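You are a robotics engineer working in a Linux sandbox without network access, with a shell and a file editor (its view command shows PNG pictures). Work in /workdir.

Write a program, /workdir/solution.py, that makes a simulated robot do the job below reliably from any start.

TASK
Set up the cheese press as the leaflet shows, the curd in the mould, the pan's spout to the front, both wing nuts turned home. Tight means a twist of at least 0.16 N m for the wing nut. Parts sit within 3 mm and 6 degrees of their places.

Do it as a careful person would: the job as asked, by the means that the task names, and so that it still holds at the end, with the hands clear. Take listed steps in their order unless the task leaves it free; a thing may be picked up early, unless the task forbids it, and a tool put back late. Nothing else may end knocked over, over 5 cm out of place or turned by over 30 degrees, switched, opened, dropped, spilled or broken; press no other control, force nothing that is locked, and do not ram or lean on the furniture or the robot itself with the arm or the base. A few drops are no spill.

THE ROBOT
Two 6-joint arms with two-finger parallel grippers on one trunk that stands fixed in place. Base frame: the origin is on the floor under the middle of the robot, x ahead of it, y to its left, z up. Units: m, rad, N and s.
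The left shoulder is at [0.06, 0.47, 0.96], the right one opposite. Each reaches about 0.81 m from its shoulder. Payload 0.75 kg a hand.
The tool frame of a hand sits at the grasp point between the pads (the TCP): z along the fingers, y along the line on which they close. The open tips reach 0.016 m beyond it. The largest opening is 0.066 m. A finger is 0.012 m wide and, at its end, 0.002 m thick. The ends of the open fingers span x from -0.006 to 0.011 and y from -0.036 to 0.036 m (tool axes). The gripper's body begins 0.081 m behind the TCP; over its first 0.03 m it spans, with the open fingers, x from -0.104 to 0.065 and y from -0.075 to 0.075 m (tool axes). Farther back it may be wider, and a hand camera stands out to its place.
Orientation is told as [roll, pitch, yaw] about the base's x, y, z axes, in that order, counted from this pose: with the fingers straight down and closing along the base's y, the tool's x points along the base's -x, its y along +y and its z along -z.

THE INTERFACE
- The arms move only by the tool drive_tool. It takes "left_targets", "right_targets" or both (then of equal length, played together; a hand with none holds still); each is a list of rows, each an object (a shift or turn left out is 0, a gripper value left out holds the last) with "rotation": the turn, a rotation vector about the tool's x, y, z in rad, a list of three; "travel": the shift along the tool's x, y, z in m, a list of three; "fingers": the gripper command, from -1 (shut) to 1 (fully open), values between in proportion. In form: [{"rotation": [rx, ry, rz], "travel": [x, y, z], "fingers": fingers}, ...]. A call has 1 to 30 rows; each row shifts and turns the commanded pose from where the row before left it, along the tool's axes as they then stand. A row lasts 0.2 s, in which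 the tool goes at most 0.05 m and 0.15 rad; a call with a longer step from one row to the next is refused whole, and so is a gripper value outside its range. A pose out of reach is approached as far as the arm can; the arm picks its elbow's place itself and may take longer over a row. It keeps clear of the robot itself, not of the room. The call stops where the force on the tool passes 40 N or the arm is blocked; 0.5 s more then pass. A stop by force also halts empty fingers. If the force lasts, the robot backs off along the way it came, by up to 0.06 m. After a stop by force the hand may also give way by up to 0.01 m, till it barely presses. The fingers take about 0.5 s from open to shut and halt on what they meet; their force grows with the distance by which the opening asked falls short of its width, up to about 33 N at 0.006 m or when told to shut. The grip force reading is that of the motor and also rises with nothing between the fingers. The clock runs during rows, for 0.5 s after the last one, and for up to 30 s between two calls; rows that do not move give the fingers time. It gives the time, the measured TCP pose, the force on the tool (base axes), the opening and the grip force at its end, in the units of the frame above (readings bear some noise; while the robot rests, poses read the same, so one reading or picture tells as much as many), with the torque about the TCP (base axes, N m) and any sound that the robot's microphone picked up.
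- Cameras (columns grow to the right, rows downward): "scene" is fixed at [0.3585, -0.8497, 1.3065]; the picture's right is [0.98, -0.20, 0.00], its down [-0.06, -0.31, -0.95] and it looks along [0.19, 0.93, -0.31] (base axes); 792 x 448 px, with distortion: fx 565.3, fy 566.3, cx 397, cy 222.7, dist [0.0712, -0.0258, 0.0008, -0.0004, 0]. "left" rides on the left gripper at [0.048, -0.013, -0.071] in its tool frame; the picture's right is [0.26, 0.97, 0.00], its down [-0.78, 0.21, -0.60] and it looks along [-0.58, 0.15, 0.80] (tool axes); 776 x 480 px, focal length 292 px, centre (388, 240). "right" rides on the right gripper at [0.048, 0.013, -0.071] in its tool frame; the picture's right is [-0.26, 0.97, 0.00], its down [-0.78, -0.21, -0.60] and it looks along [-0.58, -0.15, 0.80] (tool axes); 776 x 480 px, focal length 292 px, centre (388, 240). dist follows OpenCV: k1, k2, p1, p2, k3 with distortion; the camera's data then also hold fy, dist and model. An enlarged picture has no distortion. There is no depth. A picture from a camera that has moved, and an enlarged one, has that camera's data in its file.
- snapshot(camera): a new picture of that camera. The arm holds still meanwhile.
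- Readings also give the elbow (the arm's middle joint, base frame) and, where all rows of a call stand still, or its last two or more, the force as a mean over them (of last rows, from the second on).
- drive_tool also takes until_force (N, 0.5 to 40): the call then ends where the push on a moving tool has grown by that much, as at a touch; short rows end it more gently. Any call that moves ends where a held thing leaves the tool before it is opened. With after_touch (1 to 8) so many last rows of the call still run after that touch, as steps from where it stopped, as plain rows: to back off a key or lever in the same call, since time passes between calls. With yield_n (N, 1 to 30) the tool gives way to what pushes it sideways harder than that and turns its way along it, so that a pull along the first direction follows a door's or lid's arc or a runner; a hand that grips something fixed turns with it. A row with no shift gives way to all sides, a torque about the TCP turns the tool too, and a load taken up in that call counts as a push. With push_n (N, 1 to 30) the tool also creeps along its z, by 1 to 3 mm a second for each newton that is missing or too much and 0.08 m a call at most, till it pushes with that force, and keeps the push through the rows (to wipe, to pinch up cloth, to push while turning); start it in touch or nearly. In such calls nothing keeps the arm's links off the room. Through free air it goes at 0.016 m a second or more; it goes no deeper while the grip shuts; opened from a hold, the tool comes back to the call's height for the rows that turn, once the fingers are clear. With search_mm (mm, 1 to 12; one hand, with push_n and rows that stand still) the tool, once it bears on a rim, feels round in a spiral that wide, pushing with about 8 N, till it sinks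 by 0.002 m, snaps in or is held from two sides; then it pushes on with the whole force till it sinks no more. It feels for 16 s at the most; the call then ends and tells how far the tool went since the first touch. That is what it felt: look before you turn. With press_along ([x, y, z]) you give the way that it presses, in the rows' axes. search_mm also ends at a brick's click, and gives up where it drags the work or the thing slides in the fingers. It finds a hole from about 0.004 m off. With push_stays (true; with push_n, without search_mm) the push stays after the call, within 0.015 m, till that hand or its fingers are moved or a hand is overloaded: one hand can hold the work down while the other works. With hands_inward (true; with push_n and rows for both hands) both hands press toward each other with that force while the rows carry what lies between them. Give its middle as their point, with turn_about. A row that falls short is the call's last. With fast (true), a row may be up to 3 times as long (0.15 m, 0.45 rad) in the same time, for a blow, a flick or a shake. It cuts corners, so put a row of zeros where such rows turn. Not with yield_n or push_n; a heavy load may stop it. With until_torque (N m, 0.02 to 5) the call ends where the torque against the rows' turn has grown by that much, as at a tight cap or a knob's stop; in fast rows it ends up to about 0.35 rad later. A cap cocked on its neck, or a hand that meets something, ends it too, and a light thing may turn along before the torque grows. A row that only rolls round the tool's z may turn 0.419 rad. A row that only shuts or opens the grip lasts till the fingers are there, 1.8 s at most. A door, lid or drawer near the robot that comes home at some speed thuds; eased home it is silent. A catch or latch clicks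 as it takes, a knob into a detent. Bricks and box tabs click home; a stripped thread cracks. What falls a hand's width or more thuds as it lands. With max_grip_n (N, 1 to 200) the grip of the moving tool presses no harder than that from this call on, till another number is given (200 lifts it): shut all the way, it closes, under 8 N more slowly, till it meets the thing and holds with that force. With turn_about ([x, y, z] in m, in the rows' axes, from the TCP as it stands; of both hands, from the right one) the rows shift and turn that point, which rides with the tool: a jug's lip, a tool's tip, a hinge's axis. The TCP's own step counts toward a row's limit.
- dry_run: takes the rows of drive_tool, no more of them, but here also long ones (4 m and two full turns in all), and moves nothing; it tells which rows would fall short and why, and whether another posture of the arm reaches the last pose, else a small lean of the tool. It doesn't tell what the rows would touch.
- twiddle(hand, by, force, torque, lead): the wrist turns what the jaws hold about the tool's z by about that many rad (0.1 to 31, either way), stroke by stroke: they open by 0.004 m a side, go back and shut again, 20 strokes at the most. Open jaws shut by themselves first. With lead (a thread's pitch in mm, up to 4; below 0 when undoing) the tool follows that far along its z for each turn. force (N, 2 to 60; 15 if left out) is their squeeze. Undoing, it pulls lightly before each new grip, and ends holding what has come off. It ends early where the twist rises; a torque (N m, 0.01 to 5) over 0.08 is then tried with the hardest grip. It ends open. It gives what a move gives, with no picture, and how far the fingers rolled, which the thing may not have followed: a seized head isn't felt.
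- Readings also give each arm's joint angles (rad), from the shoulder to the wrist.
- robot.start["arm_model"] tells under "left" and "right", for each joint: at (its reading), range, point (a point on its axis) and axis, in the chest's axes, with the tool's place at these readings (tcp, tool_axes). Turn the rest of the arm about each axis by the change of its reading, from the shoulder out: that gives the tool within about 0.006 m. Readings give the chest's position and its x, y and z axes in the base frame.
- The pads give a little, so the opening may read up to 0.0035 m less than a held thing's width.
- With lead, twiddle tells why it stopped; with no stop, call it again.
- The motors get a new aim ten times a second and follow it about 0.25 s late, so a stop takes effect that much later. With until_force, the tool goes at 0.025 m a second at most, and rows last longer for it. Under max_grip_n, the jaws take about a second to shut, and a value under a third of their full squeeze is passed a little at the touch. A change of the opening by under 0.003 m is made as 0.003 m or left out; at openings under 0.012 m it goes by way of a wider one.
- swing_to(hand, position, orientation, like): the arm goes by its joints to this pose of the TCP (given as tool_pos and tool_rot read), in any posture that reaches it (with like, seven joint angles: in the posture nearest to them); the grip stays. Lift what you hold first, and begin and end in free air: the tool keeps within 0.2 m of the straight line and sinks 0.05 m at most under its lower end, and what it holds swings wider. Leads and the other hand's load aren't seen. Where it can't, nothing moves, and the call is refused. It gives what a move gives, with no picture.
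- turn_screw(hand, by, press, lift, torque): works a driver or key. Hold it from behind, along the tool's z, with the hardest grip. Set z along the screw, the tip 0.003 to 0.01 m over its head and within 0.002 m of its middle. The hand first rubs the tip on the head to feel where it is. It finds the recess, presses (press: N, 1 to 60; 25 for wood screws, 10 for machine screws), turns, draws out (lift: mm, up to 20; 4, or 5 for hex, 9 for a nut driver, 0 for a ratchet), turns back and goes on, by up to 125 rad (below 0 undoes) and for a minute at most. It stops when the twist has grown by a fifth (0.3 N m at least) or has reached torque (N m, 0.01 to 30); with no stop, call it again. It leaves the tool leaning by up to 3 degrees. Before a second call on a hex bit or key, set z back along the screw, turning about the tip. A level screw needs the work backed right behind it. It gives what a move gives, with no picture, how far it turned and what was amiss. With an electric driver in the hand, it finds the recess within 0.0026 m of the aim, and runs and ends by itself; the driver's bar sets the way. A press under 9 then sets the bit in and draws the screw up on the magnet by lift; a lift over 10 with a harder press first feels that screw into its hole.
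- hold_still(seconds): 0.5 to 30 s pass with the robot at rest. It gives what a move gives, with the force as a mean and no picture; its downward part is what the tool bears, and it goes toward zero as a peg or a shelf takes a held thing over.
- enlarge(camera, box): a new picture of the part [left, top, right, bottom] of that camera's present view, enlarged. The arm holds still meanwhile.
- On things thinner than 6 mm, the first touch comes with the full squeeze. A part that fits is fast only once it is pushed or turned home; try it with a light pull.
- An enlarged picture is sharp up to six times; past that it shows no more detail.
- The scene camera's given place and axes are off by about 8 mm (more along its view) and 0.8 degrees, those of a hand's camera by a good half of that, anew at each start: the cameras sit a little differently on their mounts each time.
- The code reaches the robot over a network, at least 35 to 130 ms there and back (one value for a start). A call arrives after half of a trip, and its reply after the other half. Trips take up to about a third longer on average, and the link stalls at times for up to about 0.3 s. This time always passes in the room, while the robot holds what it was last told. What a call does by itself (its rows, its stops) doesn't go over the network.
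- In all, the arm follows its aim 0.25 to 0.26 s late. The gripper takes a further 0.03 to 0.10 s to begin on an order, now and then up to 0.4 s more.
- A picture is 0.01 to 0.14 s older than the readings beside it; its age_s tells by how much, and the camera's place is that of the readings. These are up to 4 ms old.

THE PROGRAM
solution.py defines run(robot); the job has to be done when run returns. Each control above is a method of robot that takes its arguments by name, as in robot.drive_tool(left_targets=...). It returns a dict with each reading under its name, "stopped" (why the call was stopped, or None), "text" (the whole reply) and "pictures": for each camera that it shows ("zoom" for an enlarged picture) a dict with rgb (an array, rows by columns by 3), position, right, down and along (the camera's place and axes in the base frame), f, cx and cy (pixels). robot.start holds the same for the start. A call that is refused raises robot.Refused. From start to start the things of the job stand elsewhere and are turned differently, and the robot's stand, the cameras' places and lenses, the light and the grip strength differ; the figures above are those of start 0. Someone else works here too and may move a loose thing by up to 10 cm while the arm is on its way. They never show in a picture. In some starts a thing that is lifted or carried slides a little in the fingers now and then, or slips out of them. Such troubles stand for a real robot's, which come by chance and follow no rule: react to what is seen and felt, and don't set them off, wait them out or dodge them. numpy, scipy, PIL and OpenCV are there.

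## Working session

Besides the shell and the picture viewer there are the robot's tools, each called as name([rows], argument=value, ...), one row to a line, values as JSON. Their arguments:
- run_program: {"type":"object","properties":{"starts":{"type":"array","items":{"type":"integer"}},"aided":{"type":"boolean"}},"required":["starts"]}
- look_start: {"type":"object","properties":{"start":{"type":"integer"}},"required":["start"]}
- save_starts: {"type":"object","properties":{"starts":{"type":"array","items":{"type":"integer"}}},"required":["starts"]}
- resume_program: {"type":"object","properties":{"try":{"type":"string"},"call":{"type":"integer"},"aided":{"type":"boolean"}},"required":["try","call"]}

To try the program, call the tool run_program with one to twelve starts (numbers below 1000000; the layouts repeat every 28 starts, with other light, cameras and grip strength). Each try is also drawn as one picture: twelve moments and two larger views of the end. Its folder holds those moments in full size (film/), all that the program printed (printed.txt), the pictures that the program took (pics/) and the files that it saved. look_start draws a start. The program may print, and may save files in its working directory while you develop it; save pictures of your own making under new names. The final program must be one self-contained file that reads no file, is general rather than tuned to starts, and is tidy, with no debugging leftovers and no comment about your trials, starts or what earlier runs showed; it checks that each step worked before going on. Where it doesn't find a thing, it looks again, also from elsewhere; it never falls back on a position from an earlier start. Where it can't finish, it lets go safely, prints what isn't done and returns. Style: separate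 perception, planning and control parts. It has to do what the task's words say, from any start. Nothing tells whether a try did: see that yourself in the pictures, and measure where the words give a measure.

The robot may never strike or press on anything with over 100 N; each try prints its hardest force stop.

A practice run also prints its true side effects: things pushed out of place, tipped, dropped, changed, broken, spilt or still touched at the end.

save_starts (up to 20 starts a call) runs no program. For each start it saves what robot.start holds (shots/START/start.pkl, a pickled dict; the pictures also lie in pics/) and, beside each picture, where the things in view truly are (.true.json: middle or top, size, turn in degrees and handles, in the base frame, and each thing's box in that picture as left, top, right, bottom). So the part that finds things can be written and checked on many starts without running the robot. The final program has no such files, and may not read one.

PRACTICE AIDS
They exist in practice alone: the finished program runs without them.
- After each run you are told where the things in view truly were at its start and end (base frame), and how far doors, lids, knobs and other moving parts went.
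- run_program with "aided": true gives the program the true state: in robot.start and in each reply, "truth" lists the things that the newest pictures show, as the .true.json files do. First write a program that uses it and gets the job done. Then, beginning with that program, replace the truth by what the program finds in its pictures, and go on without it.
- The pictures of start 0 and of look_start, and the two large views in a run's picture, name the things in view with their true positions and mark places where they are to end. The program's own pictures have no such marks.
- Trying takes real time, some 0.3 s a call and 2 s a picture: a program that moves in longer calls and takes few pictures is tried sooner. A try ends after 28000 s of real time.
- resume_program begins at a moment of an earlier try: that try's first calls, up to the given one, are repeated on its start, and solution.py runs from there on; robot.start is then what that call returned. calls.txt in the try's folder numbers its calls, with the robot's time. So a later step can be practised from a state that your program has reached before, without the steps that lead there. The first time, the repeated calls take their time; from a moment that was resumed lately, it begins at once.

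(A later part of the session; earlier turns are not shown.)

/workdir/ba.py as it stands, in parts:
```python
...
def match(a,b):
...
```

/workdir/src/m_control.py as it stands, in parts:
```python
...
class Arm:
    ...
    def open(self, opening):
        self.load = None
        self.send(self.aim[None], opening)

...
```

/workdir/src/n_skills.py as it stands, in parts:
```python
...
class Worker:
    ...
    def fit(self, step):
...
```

run_program(starts=[3,5,6,9], aided=true)

```text
start 3: the program ran to its end; ended at 678 s after 394 calls; force stops 0; side effects: none; picture: runs/021_start3/film.png
truly, at the start (base frame, m): press base middle [0.506, -0.035, 1.032], turned -91.0 degrees; drip pan middle [0.508, 0.4, 0.934], turned -90.0 degrees; draining grid middle [0.534, 0.178, 0.942], turned 104.0 degrees; cheese mould middle [0.385, 0.215, 0.962], turned -90.0 degrees; wrapped curd middle [0.375, 0.33, 0.952], turned -90.0 degrees; follower disc middle [0.393, 0.516, 0.929], turned 6.0 degrees; pusher block middle [0.352, -0.485, 0.957], turned -97.0 degrees; pressure bar middle [0.563, -0.424, 0.935], turned 92.0 degrees; press spring middle [0.577, -0.228, 0.945], turned 80.0 degrees; spring washer middle [0.465, -0.354, 0.935], turned -91.0 degrees; press spring middle [0.428, -0.474, 0.945], turned 46.0 degrees; spring washer middle [0.464, -0.419, 0.935], turned -91.0 degrees; wing nut middle [0.411, -0.218, 0.934], turned 146.0 degrees; wing nut middle [0.391, -0.375, 0.934], turned 53.0 degrees; dairy board middle [0.46, 0.315, 0.92], turned -90.0 degrees; press parts board middle [0.465, -0.334, 0.928], turned -91.0 degrees
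truly, at the end (base frame, m): press base middle [0.39, -0.016, 1.032], turned -87.0 degrees; drip pan middle [0.378, -0.012, 0.952], turned -106.0 degrees; draining grid middle [0.392, -0.017, 0.964], turned -89.0 degrees; cheese mould middle [0.391, -0.016, 0.989], turned -95.0 degrees; follower disc middle [0.39, -0.016, 1.021], turned 40.0 degrees; pusher block middle [0.391, -0.017, 1.049], turned -34.0 degrees; pressure bar middle [0.39, -0.016, 1.134], turned 92.0 degrees; press spring middle [0.577, -0.228, 0.945], turned 80.0 degrees; spring washer middle [0.465, -0.354, 0.935], turned -91.0 degrees; press spring middle [0.428, -0.474, 0.945], turned 46.0 degrees; spring washer middle [0.464, -0.419, 0.935], turned -91.0 degrees; wing nut middle [0.411, -0.218, 0.934], turned 146.0 degrees; wing nut middle [0.391, -0.375, 0.934], turned 53.0 degrees; leaflet middle [0.728, -0.365, 1.048], turned -93.0 degrees; press parts board middle [0.465, -0.334, 0.928], turned -91.0 degrees; baking cabinet right drawer middle [0.504, -0.333, 0.775], slid to 0.0 (shut 0.0, open 0.424)
truly, parts that move: jar cabinet right drawer slides from 0 (shut) to 424 (open) mm: 0 at the start, 0 to 0 on the way, 0 at the end; baking cabinet left drawer slides from 0 (shut) to 424 (open) mm: 0 at the start, 0 to 0 on the way, 0 at the end; baking cabinet right drawer slides from 0 (shut) to 424 (open) mm: 0 at the start, 0 to 0 on the way, 0 at the end; citrus press lever turns from 0 (shut) to 112 (open) degrees: -0 at the start, -0 to -0 on the way, -0 at the end
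  File "solution.py", line 2052, in bring
    visits = plan_transfer(self.world, self.arms, thing, goals, rise)
  File "solution.py", line 2342, in g
    try: r = f(*a, **k)
             ~^^^^^^^^^
  File "solution.py", line 1453, in plan_transfer
    raise Trouble(f"no way to bring the {kind.name} to its place")
<run_path>.Trouble: no way to bring the bar to its place

start 5: the program ran to its end; ended at 342 s after 184 calls; force stops 0; side effects: none; picture: runs/021_start5/film.png
truly, at the start (base frame, m): press base middle [0.539, 0.129, 1.032], turned -84.0 degrees; drip pan middle [0.552, 0.556, 0.934], turned -93.0 degrees; draining grid middle [0.556, 0.356, 0.942], turned 91.0 degrees; cheese mould middle [0.419, 0.378, 0.962], turned -93.0 degrees; wrapped curd middle [0.415, 0.493, 0.952], turned -93.0 degrees; follower disc middle [0.422, 0.654, 0.936], turned 4.0 degrees; pusher block middle [0.466, -0.117, 0.957], turned -9.0 degrees; pressure bar middle [0.468, -0.367, 0.933], turned -166.0 degrees; press spring middle [0.361, -0.049, 0.935], turned 80.0 degrees; spring washer middle [0.512, -0.216, 0.935], turned -90.0 degrees; press spring middle [0.625, -0.117, 0.945], turned -176.0 degrees; spring washer middle [0.513, -0.281, 0.935], turned -90.0 degrees; wing nut middle [0.422, -0.211, 0.934], turned 39.0 degrees; wing nut middle [0.428, -0.272, 0.937], turned -90.0 degrees; press parts board middle [0.512, -0.196, 0.928], turned -90.0 degrees; dairy board middle [0.499, 0.474, 0.92], turned -93.0 degrees
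truly, at the end (base frame, m): press base middle [0.423, 0.133, 1.032], turned -82.0 degrees; drip pan middle [0.408, 0.131, 0.952], turned -82.0 degrees; draining grid middle [0.557, 0.357, 0.942], turned 94.0 degrees; cheese mould middle [0.419, 0.378, 0.962], turned -93.0 degrees; wrapped curd middle [0.415, 0.493, 0.952], turned -93.0 degrees; follower disc middle [0.422, 0.654, 0.936], turned 4.0 degrees; pusher block middle [0.466, -0.117, 0.957], turned -9.0 degrees; pressure bar middle [0.468, -0.367, 0.933], turned -166.0 degrees; press spring middle [0.361, -0.049, 0.935], turned 80.0 degrees; spring washer middle [0.512, -0.216, 0.935], turned -90.0 degrees; press spring middle [0.625, -0.117, 0.945], turned -176.0 degrees; spring washer middle [0.513, -0.281, 0.935], turned -90.0 degrees; wing nut middle [0.422, -0.211, 0.934], turned 39.0 degrees; wing nut middle [0.428, -0.272, 0.937], turned -90.0 degrees; dairy board middle [0.499, 0.474, 0.92], turned -93.0 degrees; baking cabinet left drawer middle [0.554, 0.228, 0.775], slid to 0.0 (shut 0.0, open 0.424)
truly, parts that move: baking cabinet left drawer slides from 0 (shut) to 424 (open) mm: 0 at the start, 0 to 0 on the way, 0 at the end; jar cabinet right drawer slides from 0 (shut) to 424 (open) mm: 0 at the start, 0 to 0 on the way, 0 at the end
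    self.take(thing, visits[0])
    ~~~~~~~~~^^^^^^^^^^^^^^^^^^
  File "solution.py", line 2342, in g
    try: r = f(*a, **k)
             ~^^^^^^^^^
  File "solution.py", line 2002, in take
    raise Lost(thing)
<run_path>.Lost: the grid was lost from sight

start 6: the program ran to its end; ended at 462 s after 270 calls; force stops 0; side effects: none; picture: runs/021_start6/film.png
truly, at the start (base frame, m): press base middle [0.574, 0.165, 1.032], turned 179.0 degrees; drip pan middle [0.505, 0.604, 0.934], turned 170.0 degrees; draining grid middle [0.537, 0.345, 0.942], turned -76.0 degrees; cheese mould middle [0.37, 0.432, 0.962], turned -102.0 degrees; wrapped curd middle [0.383, 0.547, 0.952], turned -102.0 degrees; follower disc middle [0.388, 0.709, 0.936], turned -138.0 degrees; pusher block middle [0.418, 0.097, 0.933], turned 3.0 degrees; pressure bar middle [0.524, -0.118, 0.935], turned -89.0 degrees; press spring middle [0.517, -0.288, 0.945], turned -89.0 degrees; spring washer middle [0.473, -0.165, 0.935], turned -90.0 degrees; press spring middle [0.581, -0.184, 0.945], turned -71.0 degrees; spring washer middle [0.473, -0.23, 0.935], turned -90.0 degrees; wing nut middle [0.382, -0.009, 0.934], turned 1.0 degrees; wing nut middle [0.388, -0.22, 0.937], turned -90.0 degrees; press parts board middle [0.473, -0.145, 0.928], turned -90.0 degrees; dairy board middle [0.463, 0.515, 0.92], turned -102.0 degrees
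truly, at the end (base frame, m): press base middle [0.442, 0.172, 1.032], turned -150.0 degrees; drip pan middle [0.435, 0.184, 0.952], turned -149.0 degrees; draining grid middle [0.443, 0.172, 0.964], turned -150.0 degrees; cheese mould middle [0.444, 0.172, 0.989], turned -176.0 degrees; wrapped curd middle [0.446, 0.175, 0.979], turned -162.0 degrees; follower disc middle [0.388, 0.709, 0.936], turned -138.0 degrees; pusher block middle [0.377, -0.075, 0.957], turned -39.0 degrees; pressure bar middle [0.524, -0.118, 0.935], turned -89.0 degrees; press spring middle [0.517, -0.288, 0.945], turned -89.0 degrees; spring washer middle [0.473, -0.165, 0.935], turned -90.0 degrees; press spring middle [0.581, -0.184, 0.945], turned -71.0 degrees; spring washer middle [0.473, -0.23, 0.935], turned -90.0 degrees; wing nut middle [0.382, -0.009, 0.934], turned 1.0 degrees; wing nut middle [0.388, -0.22, 0.937], turned -90.0 degrees; press parts board middle [0.473, -0.145, 0.928], turned -90.0 degrees; dairy board middle [0.463, 0.515, 0.92], turned -102.0 degrees
truly, parts that move: baking cabinet left drawer slides from 0 (shut) to 424 (open) mm: 0 at the start, 0 to 0 on the way, 0 at the end; baking cabinet right drawer slides from 0 (shut) to 424 (open) mm: 0 at the start, 0 to 0 on the way, 0 at the end; citrus press lever turns from 0 (shut) to 112 (open) degrees: -0 at the start, -0 to -0 on the way, -0 at the end
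  File "solution.py", line 2052, in bring
    visits = plan_transfer(self.world, self.arms, thing, goals, rise)
  File "solution.py", line 2342, in g
    try: r = f(*a, **k)
             ~^^^^^^^^^
  File "solution.py", line 1453, in plan_transfer
    raise Trouble(f"no way to bring the {kind.name} to its place")
<run_path>.Trouble: no way to bring the curd to its place

start 9: the program ran to its end; ended at 1132 s after 719 calls; force stops 1, the hardest at 40 N; side effects: press follower on the floor; picture: runs/021_start9/film.png
truly, at the start (base frame, m): press base middle [0.451, 0.134, 1.032], turned 153.0 degrees; drip pan middle [0.507, 0.552, 0.934], turned -9.0 degrees; draining grid middle [0.512, 0.367, 0.942], turned -21.0 degrees; cheese mould middle [0.372, 0.365, 0.962], turned -89.0 degrees; wrapped curd middle [0.359, 0.48, 0.952], turned -89.0 degrees; follower disc middle [0.314, 0.613, 0.939], turned -82.0 degrees; pusher block middle [0.402, -0.086, 0.957], turned 103.0 degrees; pressure bar middle [0.551, -0.242, 0.935], turned 83.0 degrees; press spring middle [0.48, -0.369, 0.935], turned -165.0 degrees; spring washer middle [0.443, -0.197, 0.935], turned -92.0 degrees; press spring middle [0.314, -0.213, 0.945], turned -121.0 degrees; spring washer middle [0.44, -0.262, 0.935], turned -92.0 degrees; wing nut middle [0.36, -0.153, 0.937], turned -92.0 degrees; wing nut middle [0.338, -0.317, 0.934], turned 49.0 degrees; press parts board middle [0.444, -0.177, 0.928], turned -92.0 degrees; dairy board middle [0.445, 0.467, 0.92], turned -89.0 degrees
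truly, at the end (base frame, m): press base middle [0.424, 0.125, 1.032], turned -161.0 degrees; drip pan middle [0.417, 0.138, 0.952], turned -154.0 degrees; draining grid middle [0.424, 0.125, 0.964], turned -161.0 degrees; cheese mould middle [0.423, 0.124, 0.989], turned -153.0 degrees; follower disc middle [-0.296, 0.622, 0.036], turned 167.0 degrees; pusher block middle [0.402, -0.086, 0.957], turned 103.0 degrees; pressure bar middle [0.551, -0.242, 0.935], turned 83.0 degrees; press spring middle [0.48, -0.369, 0.935], turned -165.0 degrees; spring washer middle [0.443, -0.197, 0.935], turned -92.0 degrees; press spring middle [0.314, -0.213, 0.945], turned -121.0 degrees; spring washer middle [0.44, -0.262, 0.935], turned -92.0 degrees; wing nut middle [0.36, -0.153, 0.937], turned -92.0 degrees; wing nut middle [0.338, -0.317, 0.934], turned 49.0 degrees; dairy board middle [0.445, 0.467, 0.92], turned -89.0 degrees
truly, parts that move: baking cabinet left drawer slides from 0 (shut) to 424 (open) mm: 0 at the start, 0 to 0 on the way, 0 at the end; baking cabinet right drawer slides from 0 (shut) to 424 (open) mm: 0 at the start, 0 to 0 on the way, 0 at the end; jar cabinet right drawer slides from 0 (shut) to 424 (open) mm: 0 at the start, 0 to 0 on the way, 0 at the end; citrus press lever turns from 0 (shut) to 112 (open) degrees: -0 at the start, -0 to -0 on the way, -0 at the end
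    self.find_again(self.lost[-1])
    ~~~~~~~~~~~~~~~^^^^^^^^^^^^^^^
  File "solution.py", line 2342, in g
    try: r = f(*a, **k)
             ~^^^^^^^^^
  File "solution.py", line 1967, in find_again
    raise Trouble(f"the {thing.kind.name} is nowhere to be seen")
<run_path>.Trouble: the follower is nowhere to be seen
```

```bash
cd /workdir; cut -c1-190 runs/021_start3/log.txt | grep -v checkpoint | head -230
```

```text
#4 t6 r6  find_front 
#6 t10 r13   fit1 press press v1 sup 0.59 d [ 1.   -0.43 -0.96] [-0.  -0.  -0.2]
#6 t10 r13   lettering -> 37.6 0s
#6 t10 r13  place_base 
#6 t10 r34   plan_workplace -> [387. -17. 915.] y-91 21s
#6 t10 r50   plan_pull -> <left rod -95 [-98.  17.]> 16s
#6 t10 r50   drag  <left rod -95 [-98.  17.]>
#10 t39 r76    fit2 press press v1 sup 0.77 d [-1.27 -0.52  0.41] [ 0.  -0.   0.2]
#11 t41 r77    settle 1 [0.77 0.57 0.32]
#12 t42 r79    shut -> 7.4 F [-6.4  9.8 -1.1]
#17 t50 r91    fit3 press press v1 sup 0.74 d [6.5  2.11 0.21] [-0.   0.   3.3]
#17 t50 r106   plan_pull -> <right rod 95 [-98. -17.]> 15s
#17 t50 r106   drag  <right rod 95 [-98. -17.]>
#21 t67 r119    fit4 press press v1 sup 0.71 d [1.32 1.23 0.29] [-0.  -0.  -0.2]
#22 t69 r121    settle 1 [-0.78  0.73 -0.89]
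#23 t70 r123    shut -> 7.4 F [-11.6  -7.3  -0.1]
#28 t78 r134    fit5 press press v1 sup 0.74 d [ 4.47  0.27 -0.47] [ 0.  -0.  -2.4]
#28 t78 r139   plan_pull -> <left rod -95 [-9.  8.]> 5s
#28 t78 r139   drag  <left rod -95 [-9.  8.]>
#31 t91 r152    fit6 press press v1 sup 0.73 d [-1.42 -1.68  0.36] [ 0.  -0.   0.2]
#32 t93 r153    settle 1 [ 0.02  0.66 -0.58]
#33 t94 r155    shut -> 7.4 F [-1.2  4.1  1.4]
#38 t99 r164    fit7 press press v1 sup 0.75 d [ 0.75  0.18 -0.26] [0.  0.  0.5]
#38 t99 r164  fit  step0:pan
#38 t99 r165   plan_transfer -> [<left lean -30 az -164 at [523. 399. 925.] c0.1> <left lean -30 az -162 at [390. -17. 943.] c0.3 FINAL>] 0s
#38 t99 r165   take  pan[509. 399. 934.] t0 <left lean -30 az -164 at [523. 399. 925.] c0.1>
#41 t106 r175    fit8 thing pan v1 sup 0.61 d [ 0.32 -3.88 -0.18] [ 0.   0.4 12.8]
#41 t106 r177   plan_transfer -> [<left lean 39 az 12 at [523. 398. 925.] c0.3> <left lean 40 az 2 at [390. -17. 943.] c0.5 FINAL>] 1s
#41 t106 r177   take  pan[509. 395. 934.] t0 <left lean 39 az 12 at [523. 398. 925.] c0.3>
#43 t112 r185    fit9 thing pan v1 sup 0.42 d [ 0.29  0.21 -0.25] [-0.  -0.7  0.1]
#45 t114 r188    fit10 thing pan v1 sup 0.41 d [-0.83 -0.13  0.51] [-0.1  0.5  0.1]
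#47 t117 r191    settle 2 [-1.02  0.06 -0.4 ]
#48 t118 r192    shut -> 2.9 F [-6.  -0.1 -0.8]
#50 t119 r197    fit11 load pan v1 sup 0.44 d [0.11 0.21 1.49] [-0.6 -0.5 -0. ]
#50 t119 r197    fit12 load pan v1 sup 0.45 d [0.11 0.26 1.54] [-0.5 -0.5  0.2]
#50 t119 r197   plan_transfer -> [<left lean 39 az 2 at [390. -17. 943.] c0.6 FINAL>] 0s
#50 t119 r197   insert  step0:pan <left lean 39 az 2 at [390. -17. 943.] c0.6 FINAL>
#52 t128 r210    fit13 load pan v1 sup 0.36 d [ 2.8  0.5 -1.4] [0.9 1.5 1.2]
#52 t128 r211    fit14 load pan v1 sup 0.46 d [2.6 0.5 0.9] [-1.  -1.4  1.4]
#52 t128 r211    fit15 press press v1 sup 0.75 d [0.27 0.23 0.03] [-0.  -0.   0.1]
#54 t131 r215    fit16 load pan v1 sup 0.42 d [ 0.14 -0.03 -0.24] [0.1 0.1 0.1]
#54 t131 r215    fit17 press press v2 sup 0.61 d [ 1.4   0.61 -0.72] [-0. -0. -0.]
#58 t136 r222    settle 3 [ 0.07  0.45 -0.62]
#59 t136 r223    fit18 load pan v1 sup 0.44 d [ 0.63  0.02 -0.92] [0.2 0.3 0.5]
#59 t136 r223    fit19 press press v3 sup 0.60 d [ 0.02  0.01 -0.03] [-0.  0.  0.]
#63 t140 r228    settle 4 [ 0.21 -0.29  0.32]
#64 t140 r229    fit20 load pan v1 sup 0.44 d [-0.45  0.05  1.07] [-0.4 -0.4 -0.3]
#64 t140 r229    fit21 press press v3 sup 0.59 d [-0.07 -0.01  0.09] [-0.  0.  0.]
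#68 t144 r235    settle 4 [-0.06 -0.1   1.24]
#69 t144 r236    fit22 load pan v1 sup 0.43 d [ 0.58 -0.02 -1.25] [0.5 0.4 0.4]
#69 t144 r236    fit23 press press v3 sup 0.59 d [ 0.07  0.02 -0.1 ] [-0. -0. -0.]
#71 t147 r239    fit24 load pan v1 sup 0.41 d [ 0.27  0.02 -0.46] [0.1 0.1 0.2]
#75 t151 r244    fit25 thing pan v1 sup 0.42 d [-0.38 -0.26  1.  ] [ 0.2 -0.4 -0.2]
#75 t151 r244  fit  step1:grid
#75 t151 r246   plan_transfer -> [<left lean 9 az 11 at [534. 176. 925.] c0.0> <left lean 9 az -63 at [402. 632. 916.] c0.1> <left lean 59 az -243 at [402. 632. 916.] c0.2> <left lean 60 az 
#75 t151 r246   take  grid[534. 176. 942.] t0 <left lean 9 az 11 at [534. 176. 925.] c0.0>
#77 t158 r253    fit26 thing grid v1 sup 0.64 d [-0.   -0.19 -0.05] [0.2 0.  2.8]
#79 t160 r256    fit27 thing grid v1 sup 0.58 d [-0.1  -0.2   0.04] [ 0.1 -0.1 -0.5]
#80 t162 r257    settle 1 [ 0.03 -0.17 -1.73]
#81 t163 r258    shut -> 2.9 F [-3.   1.3  2.9]
#83 t164 r261    fit28 load grid v1 sup 0.56 d [ 0.26 -0.03  0.2 ] [0.  0.1 0.3]
#83 t164 r264   plan_transfer -> [<left lean 10 az -74 at [477. 650. 916.] c0.2> <left lean 59 az -254 at [477. 650. 916.] c0.2> <left lean 60 az 2 at [391. -16. 946.] c1.0 FINAL>] 3s
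#83 t164 r264   put_down  <left lean 10 az -74 at [477. 650. 916.] c0.2>
#85 t171 r272    fit29 load grid v1 sup 0.60 d [0.09 0.05 0.15] [-0.3 -0.  -0.4]
#86 t172 r274    settle 1 [-1.08 -0.04 -1.35]
#90 t176 r278    fit30 thing grid v1 sup 0.65 d [-0.14  0.42 -0.07] [ 0.  -0.1 -0.4]
#90 t176 r278   plan_transfer -> [<left lean 60 az -254 at [476. 650. 916.] c0.2> <left lean 60 az 2 at [391. -16. 946.] c1.0 FINAL>] 0s
#90 t176 r278   take  grid[476. 650. 933.] t0 <left lean 60 az -254 at [476. 650. 916.] c0.2>
#92 t182 r285    fit31 thing grid v1 sup 0.60 d [ 0.27 -0.34 -1.12] [-0.1  0.   0.1]
#94 t184 r288    fit32 thing grid v1 sup 0.54 d [ 0.24 -0.18  0.72] [-0.  -0.1  0. ]
#95 t186 r289    settle 1 [-0.48  0.07 -0.46]
#96 t187 r290    shut -> 2.9 F [13.6 -0.2 -1.3]
#98 t188 r293    fit33 load grid v1 sup 0.56 d [-0.82  0.02  0.94] [ 0.1 -0.3 -0. ]
#98 t188 r293   plan_transfer -> [<left lean 59 az 2 at [391. -16. 946.] c1.0 FINAL>] 0s
#98 t188 r293   insert  step1:grid <left lean 59 az 2 at [391. -16. 946.] c1.0 FINAL>
#101 t207 r322    fit34 load grid v1 sup 0.60 d [ 0.01 -0.02  0.04] [0.1 0.  0. ]
#101 t207 r324    fit35 press press v1 sup 0.41 d [-1.86 -0.23  0.93] [ 0.  -0.  -0.7]
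#101 t207 r324    fit36 thing pan v1 sup 0.35 d [0.5  0.55 0.45] [ 0. -0.  0.]
#103 t211 r329    fit37 load grid v1 sup 0.62 d [ 0.01  0.   -0.02] [-0.1  0.  -0. ]
#103 t211 r332    fit38 press press v2 sup 0.49 d [ 0.34 -0.55 -0.17] [-0.   0.   0.4]
#103 t211 r332    fit39 thing pan v2 sup 0.38 d [ 0.74  0.05 -0.2 ] [-0.  0. -0.]
#107 t219 r341    settle 3 [ 0.49 -0.23 -0.64]
#108 t219 r343    fit40 load grid v1 sup 0.59 d [-0.    0.   -0.02] [-0. -0.  0.]
#108 t219 r343    fit41 press press v3 sup 0.48 d [-0.19  0.19  0.19] [ 0.   0.  -0.1]
#108 t219 r343    fit42 thing pan v2 sup 0.48 d [ 0.82  0.06 -0.27] [-0.  0.  0.]
#110 t222 r347    fit43 load grid v1 sup 0.47 d [ 0.19 -0.03  0.08] [-0.  -0.3  0.2]
#110 t222 r347    fit44 load grid v1 sup 0.48 d [ 0.19 -0.04  0.05] [-0.  -0.3  0.2]
#114 t226 r353    fit45 thing grid v1 sup 0.62 d [-1.04 -0.29  0.1 ] [ 0.2 -0.2 -0.2]
#114 t226 r353  fit  step2:mould
#114 t226 r353   plan_transfer -> [<left lean 30 az -45 at [385. 214. 927.] c0.0> <left lean 30 az -42 at [390. -17. 952.] c0.3 FINAL>] 0s
#114 t226 r353   take  mould[385. 214. 964.] t0 <left lean 30 az -45 at [385. 214. 927.] c0.0>
#116 t232 r361    fit46 thing mould v1 sup 0.04 d [ 3.61 -5.13  0.58] [-1.6 -3.9  0.1]
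#116 t232 r361    !! take Lost the mould was lost from sight
#116 t232 r361   !! fit Lost the mould was lost from sight
#116 t232 r361  find_again  mould[385. 214. 964.] t0
#127 t250 r386   fit47  mould v2 sup 0.36 d [-1.12  1.3   0.84] [-0.2  0.5 -0. ]
#127 t250 r386  fit  step2:mould
#127 t250 r386   plan_transfer -> [<left lean 30 az -30 at [411. 253. 927.] c0.0> <left lean 30 az -42 at [390. -17. 952.] c0.3 FINAL>] 0s
#127 t250 r386   take  mould[411. 253. 965.] t0 <left lean 30 az -30 at [411. 253. 927.] c0.0>
#130 t254 r391    fit48 thing mould v1 sup 0.62 d [-1.51 -0.66 -0.26] [ 0.2 -0.   0. ]
#132 t256 r394    fit49 thing mould v1 sup 0.60 d [-0.13 -0.13 -0.73] [0. 0. 0.]
#133 t258 r395    settle 1 [-0.55  0.55 -1.22]
#134 t258 r396    shut -> 3.2 F [-2.2  1.7  3.8]
#136 t260 r399    fit50 load mould v1 sup 0.66 d [ 1.82 -0.72 -0.54] [-0.4  0.  -0.8]
#136 t260 r399   plan_transfer -> [<left lean 29 az -43 at [390. -17. 952.] c0.3 FINAL>] 0s
#136 t260 r399   insert  step2:mould <left lean 29 az -43 at [390. -17. 952.] c0.3 FINAL>
#138 t270 r416    fit51 load mould v1 sup 0.67 d [ 0.64 -0.33  1.24] [ 0.3 -0.6 -0.3]
#138 t270 r416    fit52 press press v1 sup 0.69 d [-0.35  0.36  0.51] [-0.   0.   0.5]
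#138 t270 r416    fit53 thing grid v1 sup 0.63 d [ 0.07 -0.06  0.09] [-0. -0. -0.]
#140 t278 r428    fit54 load mould v1 sup 0.66 d [-0.02 -0.04  0.11] [ 0.1 -0.  -0. ]
#140 t278 r428    fit55 press press v2 sup 0.65 d [ 0.44 -0.31 -0.47] [-0.   0.  -0.2]
#140 t278 r428    fit56 thing grid v2 sup 0.61 d [-0.15  0.16  0.13] [-0.  0. -0.]
#143 t282 r433    settle 2 [-0.11  0.26  0.64]
#144 t282 r434    fit57 load mould v1 sup 0.66 d [ 0.05 -0.06  0.02] [ 0.  0. -0.]
#144 t282 r435    fit58 press press v3 sup 0.65 d [ 0.01  0.01 -0.04] [-0.  0.  0.]
#144 t282 r435    fit59 thing grid v2 sup 0.58 d [ 0.08  0.02 -0.15] [ 0.  0. -0.]
#146 t285 r439    fit60 load mould v1 sup 0.68 d [ 0.02 -0.03 -0.02] [ 0.  0. -0.]
#150 t288 r444    fit61 thing mould v1 sup 0.61 d [-0.15  0.43  2.8 ] [0.1 0.2 0. ]
#150 t288 r444  fit  step3:curd
#150 t288 r450   plan_transfer -> [<left lean 49 az -74 at [376. 329. 926.] c0.1> <left lean 50 az -12 at [390. -17. 987.] c0.1 FINAL>] 6s
#150 t288 r450   take  curd[376. 329. 953.] t0 <left lean 49 az -74 at [376. 329. 926.] c0.1>
#153 t301 r461    fit62 thing curd v1 sup 0.49 d [-0.11 -0.84 -1.02] [ 0.2 -0.  -0. ]
#155 t304 r464    fit63 thing curd v1 sup 0.45 d [-0.08  0.28  0.15] [-0.1  0.   0. ]
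#156 t306 r466    settle 1 [ 0.04 -0.16  1.05]
#157 t307 r467    shut -> 58.6 F [2.2 1.5 3.8]
#158 t309 r469    !! take Stopped the left arm was stopped: stopped in row 5 (left hand): the held thing left the tool; the commanded pose is now the measured one
#158 t309 r469   !! fit Stopped the left arm was stopped: stopped in row 5 (left hand): the held thing left the tool; the commanded pose is now the measured one
#159 t310 r470  find_again  curd[376. 328. 952.] t0
#170 t329 r496   fit64  curd v2 sup 0.31 d [ 0.17  0.   -0.71] [ 0.7 -0.2 -0. ]
#170 t329 r496   look_round 
#206 t387 r581  fit  step3:curd
#206 t387 r586   plan_transfer -> [<left lean 49 az 30 at [379. 328. 926.] c0.1> <left lean 50 az -12 at [390. -17. 987.] c0.1 FINAL>] 6s
#206 t387 r586   take  curd[379. 328. 953.] t0 <left lean 49 az 30 at [379. 328. 926.] c0.1>
#208 t406 r605    fit65 thing curd v1 sup 0.55 d [ 0.31  0.38 -1.46] [-0.1  0.1  0. ]
#210 t407 r608    fit66 thing curd v1 sup 0.50 d [-0.26 -0.03  0.39] [-0.  -0.1  0. ]
#211 t409 r610    settle 1 [ 0.44 -0.68 -0.21]
#212 t411 r612    shut -> 58.2 F [-0.6 -1.8  3.5]
#214 t413 r618   plan_transfer -> [<left lean 50 az -12 at [390. -17. 987.] c0.1 FINAL>] 1s
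#214 t413 r618   insert  step3:curd <left lean 50 az -12 at [390. -17. 987.] c0.1 FINAL>
#216 t418 r629    fit67 press press v1 sup 0.64 d [-0.33 -0.38 -0.16] [-0.   0.   0.4]
#216 t418 r629    fit68 thing mould v1 sup 0.66 d [ 1.05 -0.76  1.4 ] [-0.  0.  0.]
#218 t422 r636    fit69 press press v2 sup 0.66 d [0.28 0.25 0.25] [-0.   0.  -0.3]
#218 t422 r637    fit70 thing mould v2 sup 0.62 d [-0.43 -0.1   0.29] [ 0. -0.  0.]
#221 t426 r643    settle 2 [-0.46  0.09  0.02]
#222 t426 r645    fit71 press press v3 sup 0.68 d [ 0.07  0.06 -0.13] [-0.   0.  -0.1]
#222 t426 r645    fit72 thing mould v2 sup 0.58 d [-0.01  0.14  0.18] [-0. -0.  0.]
#228 t433 r657    fit73 thing curd v1 sup 0.71 d [1.05 2.26 0.61] [-0.4 -1.7  0. ]
#228 t433 r657  fit  step4:follower
#228 t433 r657   plan_transfer -> [<left lean 39 az -45 at [394. 514. 916.] c0.1> <left lean 40 az -12 at [ 390.  -17. 1007.] c0.3 FINAL>] 0s
#228 t433 r657   take  follower[394. 514. 930.] t0 <left lean 39 az -45 at [394. 514. 916.] c0.1>
#231 t442 r666    fit74 thing follower v1 sup 0.72 d [-0.91  0.35 -0.63] [-0.2 -0.  -0. ]
#233 t444 r669    fit75 thing follower v1 sup 0.72 d [ 0.39  0.11 -0.01] [0.1 0.  0. ]
#234 t446 r670    settle 1 [-0.69 -0.31 -0.51]
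#235 t446 r672    shut -> 16.3 F [0.3 2.1 5.1]
#237 t448 r676    fit76 load follower v1 sup 0.68 d [-0.63 -0.    0.28] [-0.1 -0.1  0.1]
#237 t448 r676   plan_transfer -> [<left lean 40 az -12 at [ 390.  -17. 1007.] c0.3 FINAL>] 0s
#237 t448 r676   insert  step4:follower <left lean 40 az -12 at [ 390.  -17. 1007.] c0.3 FINAL>
#240 t460 r701    fit77 load follower v1 sup 0.63 d [ 0.35 -0.12 -0.02] [ 0.1  0.1 -0.1]
#240 t460 r702    fit78 press press v1 sup 0.44 d [-1.09 -0.32 -0.63] [-0.  -0.   0.6]
#240 t460 r702    fit79 thing mould v1 sup 0.55 d [-0.29  0.3   0.36] [ 0.  0. -0.]
#242 t463 r709    fit80 load follower v1 sup 0.67 d [-0.01  0.   -0.01] [ 0. -0. -0.]
#242 t463 r712    fit81 press press v2 sup 0.39 d [ 1.2  -0.2  -0.11] [ 0.   0.  -0.5]
#242 t463 r712    fit82 thing mould v2 sup 0.38 d [-0.06 -0.03  0.1 ] [ 0. -0. -0.]
#245 t470 r724    settle 2 [-0.27  0.04 -0.51]
#246 t470 r725    fit83 load follower v1 sup 0.65 d [-0.01  0.    0.02] [ 0.  0. -0.]
#246 t470 r726    fit84 press press v3 sup 0.37 d [-0.26 -0.12  0.25] [ 0.  -0.   0.2]
#246 t470 r726    fit85 thing mould v2 sup 0.65 d [-0.19 -0.11  0.18] [ 0. -0. -0.]
#248 t473 r731    fit86 load follower v1 sup 0.60 d [-0.   -0.01 -0.05] [ 0. -0. -0.]
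#252 t477 r740    fit87 thing follower v1 sup 0.78 d [1.24 0.57 1.02] [-0.3  0.1 -0. ]
#252 t477 r740  fit  step5:pusher
#252 t477 r740   plan_transfer -> [<right lean 30 az -44 at [ 350. -485.  926.] c0.0> <right lean 30 az 17 at [ 391.  -17. 1016.] c0.5 FINAL>] 0s
#252 t477 r740   take  pusher[ 350. -485.  958.] t0 <right lean 30 az -44 at [ 350. -485.  926.] c0.0>
#256 t487 r753    fit88 thing pusher v1 sup 0.68 d [-0.14 -0.19 -0.42] [-0.3 -0.  -0. ]
#258 t488 r756    fit89 thing pusher v1 sup 0.75 d [-0.12 -0.06 -0.13] [0.1 0.  0. ]
#260 t491 r759    settle 2 [-0.53 -0.17 -0.37]
#261 t492 r760    shut -> 34.2 F [ 0.2  0.  -0.9]
#263 t494 r764    fit90 load pusher v1 sup 0.76 d [-0.54  0.3  -0.08] [-0.3 -0.1  0.2]
#263 t494 r764   plan_transfer -> [<right lean 29 az 18 at [ 391.  -17. 1016.] c0.5 FINAL>] 0s
#263 t494 r764   insert  step5:pusher <right lean 29 az 18 at [ 391.  -17. 1016.] c0.5 FINAL>
#265 t498 r774    fit91 load pusher v1 sup 0.76 d [ 0.03  0.02 -0.05] [-0.  -0.1  0. ]
#265 t498 r776    fit92 press press v1 sup 0.38 d [ 0.54  1.5  -0.73] [-0.  -0.  -0.2]
#265 t498 r776    fit93 thing follower v1 sup 0.73 d [-0.44  0.15  0.42] [-0. -0.  0.]
#267 t503 r784    fit94 load pusher v1 sup 0.76 d [ 0.02 -0.01 -0.01] [ 0.  0. -0.]
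#267 t503 r790    fit95 press press v2 sup 0.47 d [ 0.34 -0.02 -0.43] [-0.  -0.   0.3]
#267 t503 r790    fit96 thing follower v2 sup 0.74 d [-0.57 -0.26  0.63] [-0. -0.  0.]
#272 t514 r803    settle 4 [-0.01 -1.12 -1.17]
#273 t514 r804    fit97 load pusher v1 sup 0.78 d [ 0.02  0.03 -0.01] [-0.  0.  0.]
#273 t514 r804    fit98 press press v3 sup 0.49 d [-0.06 -0.15  0.16] [-0. -0.  0.]
#273 t514 r805    fit99 thing follower v2 sup 0.72 d [-0.17  0.01  0.27] [-0. -0.  0.]
#276 t517 r809    settle 3 [-0.2  -0.26  1.09]
#277 t517 r810    fit100 load pusher v1 sup 0.78 d [ 0.01  0.   -0.02] [ 0. -0. -0.]
#277 t517 r811    fit101 press press v3 sup 0.50 d [ 0.17  0.12 -0.3 ] [-0.  -0.   0.1]
#277 t517 r811    fit102 thing follower v2 sup 0.70 d [0.01 0.07 0.03] [-0. -0.  0.]
#279 t520 r816    fit103 load pusher v1 sup 0.80 d [-0.01 -0.01  0.02] [-0.  0.  0.]
#283 t525 r823    fit104 thing pusher v1 sup 0.76 d [-0.34 -0.52  1.3 ] [-0.3 -0.4 -0. ]
#283 t525 r823  fit  step6:bar
#283 t525 r824   plan_transfer -> [<right lean 50 az -268 at [ 562. -424.  927.] c0.4> <right lean 50 az -266 at [ 391.  -16. 1085.] c0.3 FINAL>] 0s
#283 t525 r824   take  bar[ 562. -424.  937.] t0 <right lean 50 az -268 at [ 562. -424.  927.] c0.4>
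#285 t532 r831    fit105 thing bar v1 sup 0.70 d [ 0.33  0.45 -0.01] [ 0.1 -0.5 -0.2]
#287 t533 r833    fit106 thing bar v1 sup 0.71 d [-0.32  0.26 -0.2 ] [ 0.  -0.3  0.1]
#291 t538 r838    settle 4 [-0.65  0.42 -0.72]
#292 t539 r840    shut -> 35.2 F [-5.6  1.4  1.7]
#294 t540 r845    fit107 load bar v1 sup 0.70 d [ 0.21  0.02 -0.53] [-0.1  0.   0.6]
#294 t540 r845   plan_transfer -> [<right lean 50 az -266 at [ 391.  -16. 1085.] c0.4 FINAL>] 0s
#294 t540 r845   insert  step6:bar <right lean 50 az -266 at [ 391.  -16. 1085.] c0.4 FINAL>
#296 t546 r855    fit108 load bar v1 sup 0.71 d [ 0.16  0.02 -0.14] [-0.1  0.1  0. ]
#296 t546 r856    fit109 press press v1 sup 0.50 d [1.27 0.78 2.3 ] [-0.  -0.  -2.2]
#298 t548 r860    fit110 load bar v1 sup 0.69 d [ 0.02 -0.03 -0.08] [ 0. -0.  0.]
#298 t548 r860    fit111 press press v2 sup 0.51 d [ 0.06 -0.34  0.18] [0. 0. 0.]
#303 t554 r868    settle 4 [-0.75 -0.36 -0.26]
#304 t554 r870    fit112 load bar v1 sup 0.69 d [ 0.   -0.01  0.07] [-0.  0.  0.]
#304 t554 r870    fit113 press press v3 sup 0.51 d [ 0.08 -0.33  0.15] [0. 0. 0.]
#305 t555 r871    settle 1 [-0.04 -0.39  1.04]
#306 t555 r872    fit114 load bar v1 sup 0.69 d [0.03 0.03 0.03] [ 0.   0.  -0.1]
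#306 t555 r872    fit115 press press v3 sup 0.51 d [ 0.07 -0.28  0.14] [0. 0. 0.]
#308 t558 r877    fit116 load bar v1 sup 0.70 d [0.32 0.09 0.18] [-0.1  0.8 -0.2]
#313 t563 r883    settle 4 [-0.79 -0.69 -1.53]
#314 t563 r884    fit117 load bar v1 sup 0.71 d [ 0.02 -0.03  0.01] [ 0.  0. -0.]
#314 t563 r884    fit118 press press v3 sup 0.51 d [ 0.05 -0.21  0.1 ] [0. 0. 0.]
#316 t565 r887    settle 2 [0.08 0.19 0.26]
#317 t565 r888    fit119 load bar v1 sup 0.71 d [ 0.01  0.01 -0.02] [-0.  0. -0.]
#317 t565 r888    fit120 press press v3 sup 0.51 d [ 0.04 -0.2   0.09] [0. 0. 0.]
#319 t567 r893    fit121 load bar v1 sup 0.72 d [0.3  0.03 0.16] [-0.1  0.7 -0.1]
#324 t572 r899    settle 4 [ 0.48 -0.36 -0.01]
#325 t572 r900    fit122 load bar v1 sup 0.69 d [-0.05  0.12 -0.03] [-0.1 -0.1 -0.1]
#325 t572 r900    fit123 press press v3 sup 0.52 d [ 0.04 -0.2   0.11] [0. 0. 0.]
#327 t574 r905    fit124 load bar v1 sup 0.64 d [-0.06  0.61  0.73] [-0.4  0.7 -0.7]
#331 t578 r910    settle 3 [-0.58 -0.33 -0.47]
#332 t578 r911    fit125 load bar v1 sup 0.66 d [-0.06 -0.31  0.17] [0.3 0.  0. ]
#332 t578 r912    fit126 press press v3 sup 0.35 d [-0.36  1.49  2.06] [-0.   0.  -0.1]
```

```bash
cd /workdir && cat > lg.py <<'E'
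"""lg.py RUN [from [to]] [-a]: compact log"""
import sys,re
a=[x for x in sys.argv[1:] if x[0]!='-']; ALL='-a' in sys.argv; BRIEF='-b' in sys.argv
lo=int(a[1]) if len(a)>1 else 0; hi=int(a[2]) if len(a)>2 else 1e9
prev=None
for l in open('/workdir/runs/%s/log.txt'%a[0]):
    m=re.match(r'#(\d+) t(\d+) r(\d+) +(.*)',l)
    if not m: continue
    n,t,r,x=int(m[1]),m[2],m[3],m[4]
    if not lo<=n<=hi: continue
    x=re.sub(r'\[ +','[',re.sub(r' +',' ',x)); x=re.sub(r'(\d)\.([ \]])',r'\1\2',x)
    f=re.match(r'fit(\d+) (\w*) (\w+) v(\d+) sup (\S+) d \[(.*?)\] \[(.*?)\]',x)
    if f:
        d=[float(v) for v in f[6].split()]; ro=[float(v) for v in f[7].split()]
        if BRIEF or not (ALL or float(f[5])<.4 or max(map(abs,d))>2.2 or max(map(abs,ro))>3): continue
        x='f%s %s %s %s %s | %s'%(f[1],f[2][:1],f[3],f[5][1:],' '.join('%.1f'%v for v in d),' '.join('%.0f'%v for v in ro))
        print(' ',x); continue
    if x.startswith(('settle','plan_transfer','shut','plan_pull')) and not ALL: continue
    if x.startswith('checkpoint'): continue
    if x.startswith('!!'):
        if x[-30:]==prev: continue
        prev=x[-30:]
    else: prev=None
    if BRIEF and x.startswith(('take','insert','drag','put_down','lettering')): continue
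    print('#%d t%s r%s'%(n,t,r),x[:130])
E
python3 lg.py 021_start3 332; echo; python3 lg.py 021_start5 | tail -42
```

```text
  f126 p press .35 -0.4 1.5 2.1 | -0 0 -0
  f132 t bar .27 -3.7 -0.1 1.3 | -0 -1 0
#343 t589 r933 !! insert Lost the bar was lost from sight
#343 t589 r933 find_again bar[390 -14 1081] t3
#352 t607 r966 look_round 
#394 t678 r1083 fit133 bar v2 sup 0.37 d [-0.86 -1.24 3.52] [-0.1 1 -0.5]
#394 t678 r1083 fit step6:bar
#394 t678 r1086 !! plan_transfer Trouble no way to bring the bar to its place
#394 t678 r1086 fit step6:bar
#394 t678 r1088 !! plan_transfer Trouble no way to bring the bar to its place
#394 t678 r1088 fit step6:bar
#394 t678 r1089 !! plan_transfer Trouble no way to bring the bar to its place
#394 t678 r1089 fit step6:bar
#394 t678 r1091 !! plan_transfer Trouble no way to bring the bar to its place
#394 t678 r1091 fit step6:bar
#394 t678 r1092 !! plan_transfer Trouble no way to bring the bar to its place
#394 t678 r1092 fit step6:bar
#394 t678 r1094 !! plan_transfer Trouble no way to bring the bar to its place
#394 t678 r1094 fit step6:bar
#394 t678 r1095 !! plan_transfer Trouble no way to bring the bar to its place
#394 t678 r1095 Traceback (most recent call last):
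#394 t678 r1095 end

#16 t45 r101 drag <left rod 95 [-94 -34]>
  f5 p press .75 3.7 0.0 0.1 | -0 -0 -2
#25 t66 r126 drag <left rod 95 [-11 -4]>
#35 t82 r145 fit step0:pan
#35 t82 r146 take pan[546 553 933] t0 <left lean 40 az -33 at [560 553 924] c0.4>
  f11 l pan .38 -1.7 0.2 1.5 | 1 -0 1
#44 t99 r172 insert step0:pan <left lean 39 az -20 at [418 130 942] c0.0 FINAL>
  f16 l pan .38 0.1 -0.1 -0.1 | -0 0 -0
  f18 l pan .37 -0.2 0.0 0.2 | 0 -0 0
#59 t122 r212 fit step1:grid
#59 t122 r215 take grid[550 354 941] t0 <left lean 0 az -28 at [550 354 924] c0.3>
#69 t141 r231 !! take Lost the grid was lost from sight
#69 t141 r231 find_again grid[550 354 941] t0
#76 t150 r246 fit step1:grid
#76 t150 r248 take grid[550 353 941] t0 <left lean 0 az -28 at [550 353 924] c0.2>
#85 t169 r265 !! take Lost the grid was lost from sight
#85 t169 r265 find_again grid[550 354 941] t0
#92 t177 r281 fit step1:grid
#92 t177 r285 take grid[550 354 941] t0 <left lean 0 az -27 at [550 354 924] c0.2>
#104 t200 r303 !! take Lost the grid was lost from sight
#104 t200 r303 find_again grid[550 354 941] t0
#111 t208 r319 fit step1:grid
#111 t208 r321 take grid[550 354 941] t0 <left lean 0 az -27 at [550 354 924] c0.3>
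#120 t227 r336 !! take Lost the grid was lost from sight
#120 t227 r336 find_again grid[550 354 941] t0
#127 t236 r351 fit step1:grid
#127 t236 r356 take grid[551 354 941] t0 <left lean 0 az -27 at [551 354 924] c0.2>
#136 t256 r375 !! take Lost the grid was lost from sight
#136 t256 r375 find_again grid[551 354 941] t0
#143 t264 r394 fit step1:grid
#143 t264 r396 take grid[551 354 941] t0 <left lean 0 az -26 at [551 354 924] c0.3>
#152 t284 r413 !! take Lost the grid was lost from sight
#152 t284 r413 find_again grid[551 354 941] t0
#159 t293 r429 fit step1:grid
#159 t293 r431 take grid[551 355 941] t0 <left lean 0 az -26 at [551 355 924] c0.3>
#168 t314 r448 !! take Lost the grid was lost from sight
#168 t314 r448 find_again grid[552 355 942] t0
#175 t322 r463 fit step1:grid
#175 t322 r466 take grid[551 354 941] t0 <left lean 0 az -26 at [551 354 924] c0.3>
#184 t342 r484 !! take Lost the grid was lost from sight
#184 t342 r484 Traceback (most recent call last):
#184 t342 r484 end
```

```bash
cd /workdir && python3 lg.py 021_start6 | tail -32; echo; python3 lg.py 021_start9 0 330
```

```text
  f70 t pan .35 0.2 -0.2 -0.2 | -0 -0 0
  f73 t pan .33 -0.1 0.3 0.1 | -0 -0 0
#218 t378 r565 fit step2:mould
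#218 t378 r565 take mould[377 426 967] t0 <left lean 10 az -15 at [378 427 930] c0.0>
#227 t388 r580 insert step2:mould <left lean 10 az -89 at [449 168 953] c0.0 FINAL>
  f92 t mould .45 0.1 -0.9 2.6 | 0 -0 -0
#243 t409 r622 fit step3:curd
#243 t409 r634 take curd[390 541 956] t0 <left lean 20 az 15 at [390 541 928] c0.0>
#255 t437 r665 insert step3:curd <left lean 19 az -45 at [450 168 989] c0.1 FINAL>
  f95 p press .47 -0.1 -0.6 2.3 | -0 0 1
  f97 p press .39 0.1 -0.3 -0.4 | -0 0 -1
  f98 t mould .39 0.0 0.3 0.5 | -0 -0 -0
  f99 p press .38 0.4 0.5 -2.2 | 0 -0 -1
  f100 t mould .35 -1.0 -0.6 1.1 | 0 0 0
  f101 t curd .62 4.2 2.6 -1.8 | 0 0 -0
#270 t462 r716 !! insert Trouble the curd does not sit right
#270 t462 r716 fit step3:curd
#270 t462 r737 !! plan_transfer Trouble no way to bring the curd to its place
#270 t462 r737 fit step3:curd
#270 t462 r758 !! plan_transfer Trouble no way to bring the curd to its place
#270 t462 r758 fit step3:curd
#270 t462 r779 !! plan_transfer Trouble no way to bring the curd to its place
#270 t462 r779 fit step3:curd
#270 t462 r799 !! plan_transfer Trouble no way to bring the curd to its place
#270 t462 r799 fit step3:curd
#270 t462 r817 !! plan_transfer Trouble no way to bring the curd to its place
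#270 t462 r817 fit step3:curd
#270 t462 r838 !! plan_transfer Trouble no way to bring the curd to its place
#270 t462 r838 fit step3:curd
#270 t462 r855 !! plan_transfer Trouble no way to bring the curd to its place
#270 t462 r855 Traceback (most recent call last):
#270 t462 r855 end

#4 t8 r8 find_front 
#6 t12 r15 lettering -> 1.03 0s
#6 t12 r15 place_base 
#6 t12 r33 plan_workplace -> [423 144 915] y-161 19s
#6 t12 r50 drag <left rod 95 [-50 -87]>
  f3 p press .67 2.1 6.2 0.1 | -0 0 3
#17 t51 r106 drag <left rod -95 [0 80]>
  f5 p press .70 0.5 -3.9 -0.0 | -0 0 2
#27 t81 r141 drag <left rod 95 [11 -4]>
  f6 p press .68 0.3 -2.5 -1.8 | -0 0 -0
#37 t106 r179 drag <left rod -95 [6 10]>
#48 t130 r206 fit step0:pan
#48 t130 r207 take pan[491 564 934] t0 <left lean 40 az 82 at [493 578 925] c0.1>
  f10 t pan .53 2.5 -0.2 -1.0 | -0 0 1
#57 t142 r223 put_down <left lean 39 az -65 at [649 236 916] c0.0>
  f15 t pan .51 -3.2 2.1 -0.8 | -0 0 2
#67 t160 r244 take pan[640 250 924] t0 <left lean 40 az -64 at [646 238 915] c0.0>
#75 t167 r255 put_down <left lean 39 az -55 at [672 264 916] c0.0>
#85 t179 r271 take pan[663 278 924] t0 <left lean 40 az -54 at [671 266 915] c0.0>
  f23 l pan .48 -1.3 0.9 2.7 | 2 -0 0
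#93 t188 r287 put_down <left lean 39 az 53 at [475 553 926] c0.0>
  f25 t pan .44 0.1 -3.0 -1.1 | 0 0 2
#102 t205 r310 take pan[467 539 934] t0 <left lean 40 az 54 at [475 551 925] c0.0>
#111 t215 r323 put_down <left lean 39 az -52 at [689 196 916] c0.2>
#120 t228 r341 take pan[679 208 924] t0 <left lean 40 az -53 at [687 197 915] c0.2>
#130 t238 r358 put_down <left lean 39 az 47 at [494 548 926] c0.0>
  f35 t pan .46 -1.9 -1.6 -1.2 | 0 0 -8
#137 t253 r380 take pan[482 536 934] t0 <left lean 39 az 38 at [493 545 925] c0.0>
#145 t263 r395 insert step0:pan <left lean 39 az -69 at [417 136 945] c0.6 FINAL>
#169 t292 r441 fit step1:grid
#169 t292 r442 take grid[501 379 943] t0 <left lean 10 az 38 at [501 379 926] c0.0>
#178 t305 r454 !! take Lost the grid was lost from sight
#178 t305 r454 find_again grid[501 379 942] t0
#189 t324 r480 fit56 grid v2 sup 0.43 d [0.26 -0.58 0.04] [0.5 0.6 -6 ]
#189 t324 r480 fit step1:grid
#189 t324 r481 take grid[501 378 942] t0 <left lean 9 az 40 at [501 378 925] c0.0>
#201 t339 r500 !! take Lost the grid was lost from sight
#201 t339 r500 find_again grid[501 379 942] t0
#212 t358 r527 fit59 grid v2 sup 0.45 d [0.79 -0.68 0.37] [0.4 0.3 0.2]
#212 t358 r527 fit step1:grid
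#212 t358 r528 take grid[499 378 942] t0 <left lean 9 az 41 at [499 378 925] c0.0>
#224 t373 r544 !! take Lost the grid was lost from sight
#224 t373 r544 find_again grid[499 379 942] t0
#235 t392 r570 fit62 grid v2 sup 0.45 d [0.59 -0.54 0.7 ] [0.3 0.7 0.5]
#235 t392 r570 fit step1:grid
#235 t392 r571 take grid[498 379 942] t0 <left lean 9 az 43 at [498 379 925] c0.0>
#247 t407 r587 !! take Lost the grid was lost from sight
#247 t407 r587 find_again grid[498 379 942] t0
#258 t427 r620 fit65 grid v2 sup 0.45 d [0.89 -0.75 -0.44] [0.5 0 0.3]
#258 t427 r620 fit step1:grid
#258 t427 r620 take grid[497 378 942] t0 <left lean 9 az 45 at [497 379 925] c0.0>
#269 t441 r637 !! take Lost the grid was lost from sight
#269 t441 r637 find_again grid[498 378 942] t0
#280 t460 r666 fit68 grid v2 sup 0.03 d [1.21 -2.78 1.8 ] [2.3 -5.6 -3.4]
#280 t460 r666 look_round 
#315 t516 r760 fit step1:grid
#315 t516 r760 take grid[489 431 942] t0 <left lean 39 az 76 at [489 431 925] c0.1>
#325 t538 r786 insert step1:grid <left lean 39 az -70 at [417 135 949] c0.1 FINAL>
  f74 t pan .39 -0.1 0.5 0.1 | -0 0 0
```

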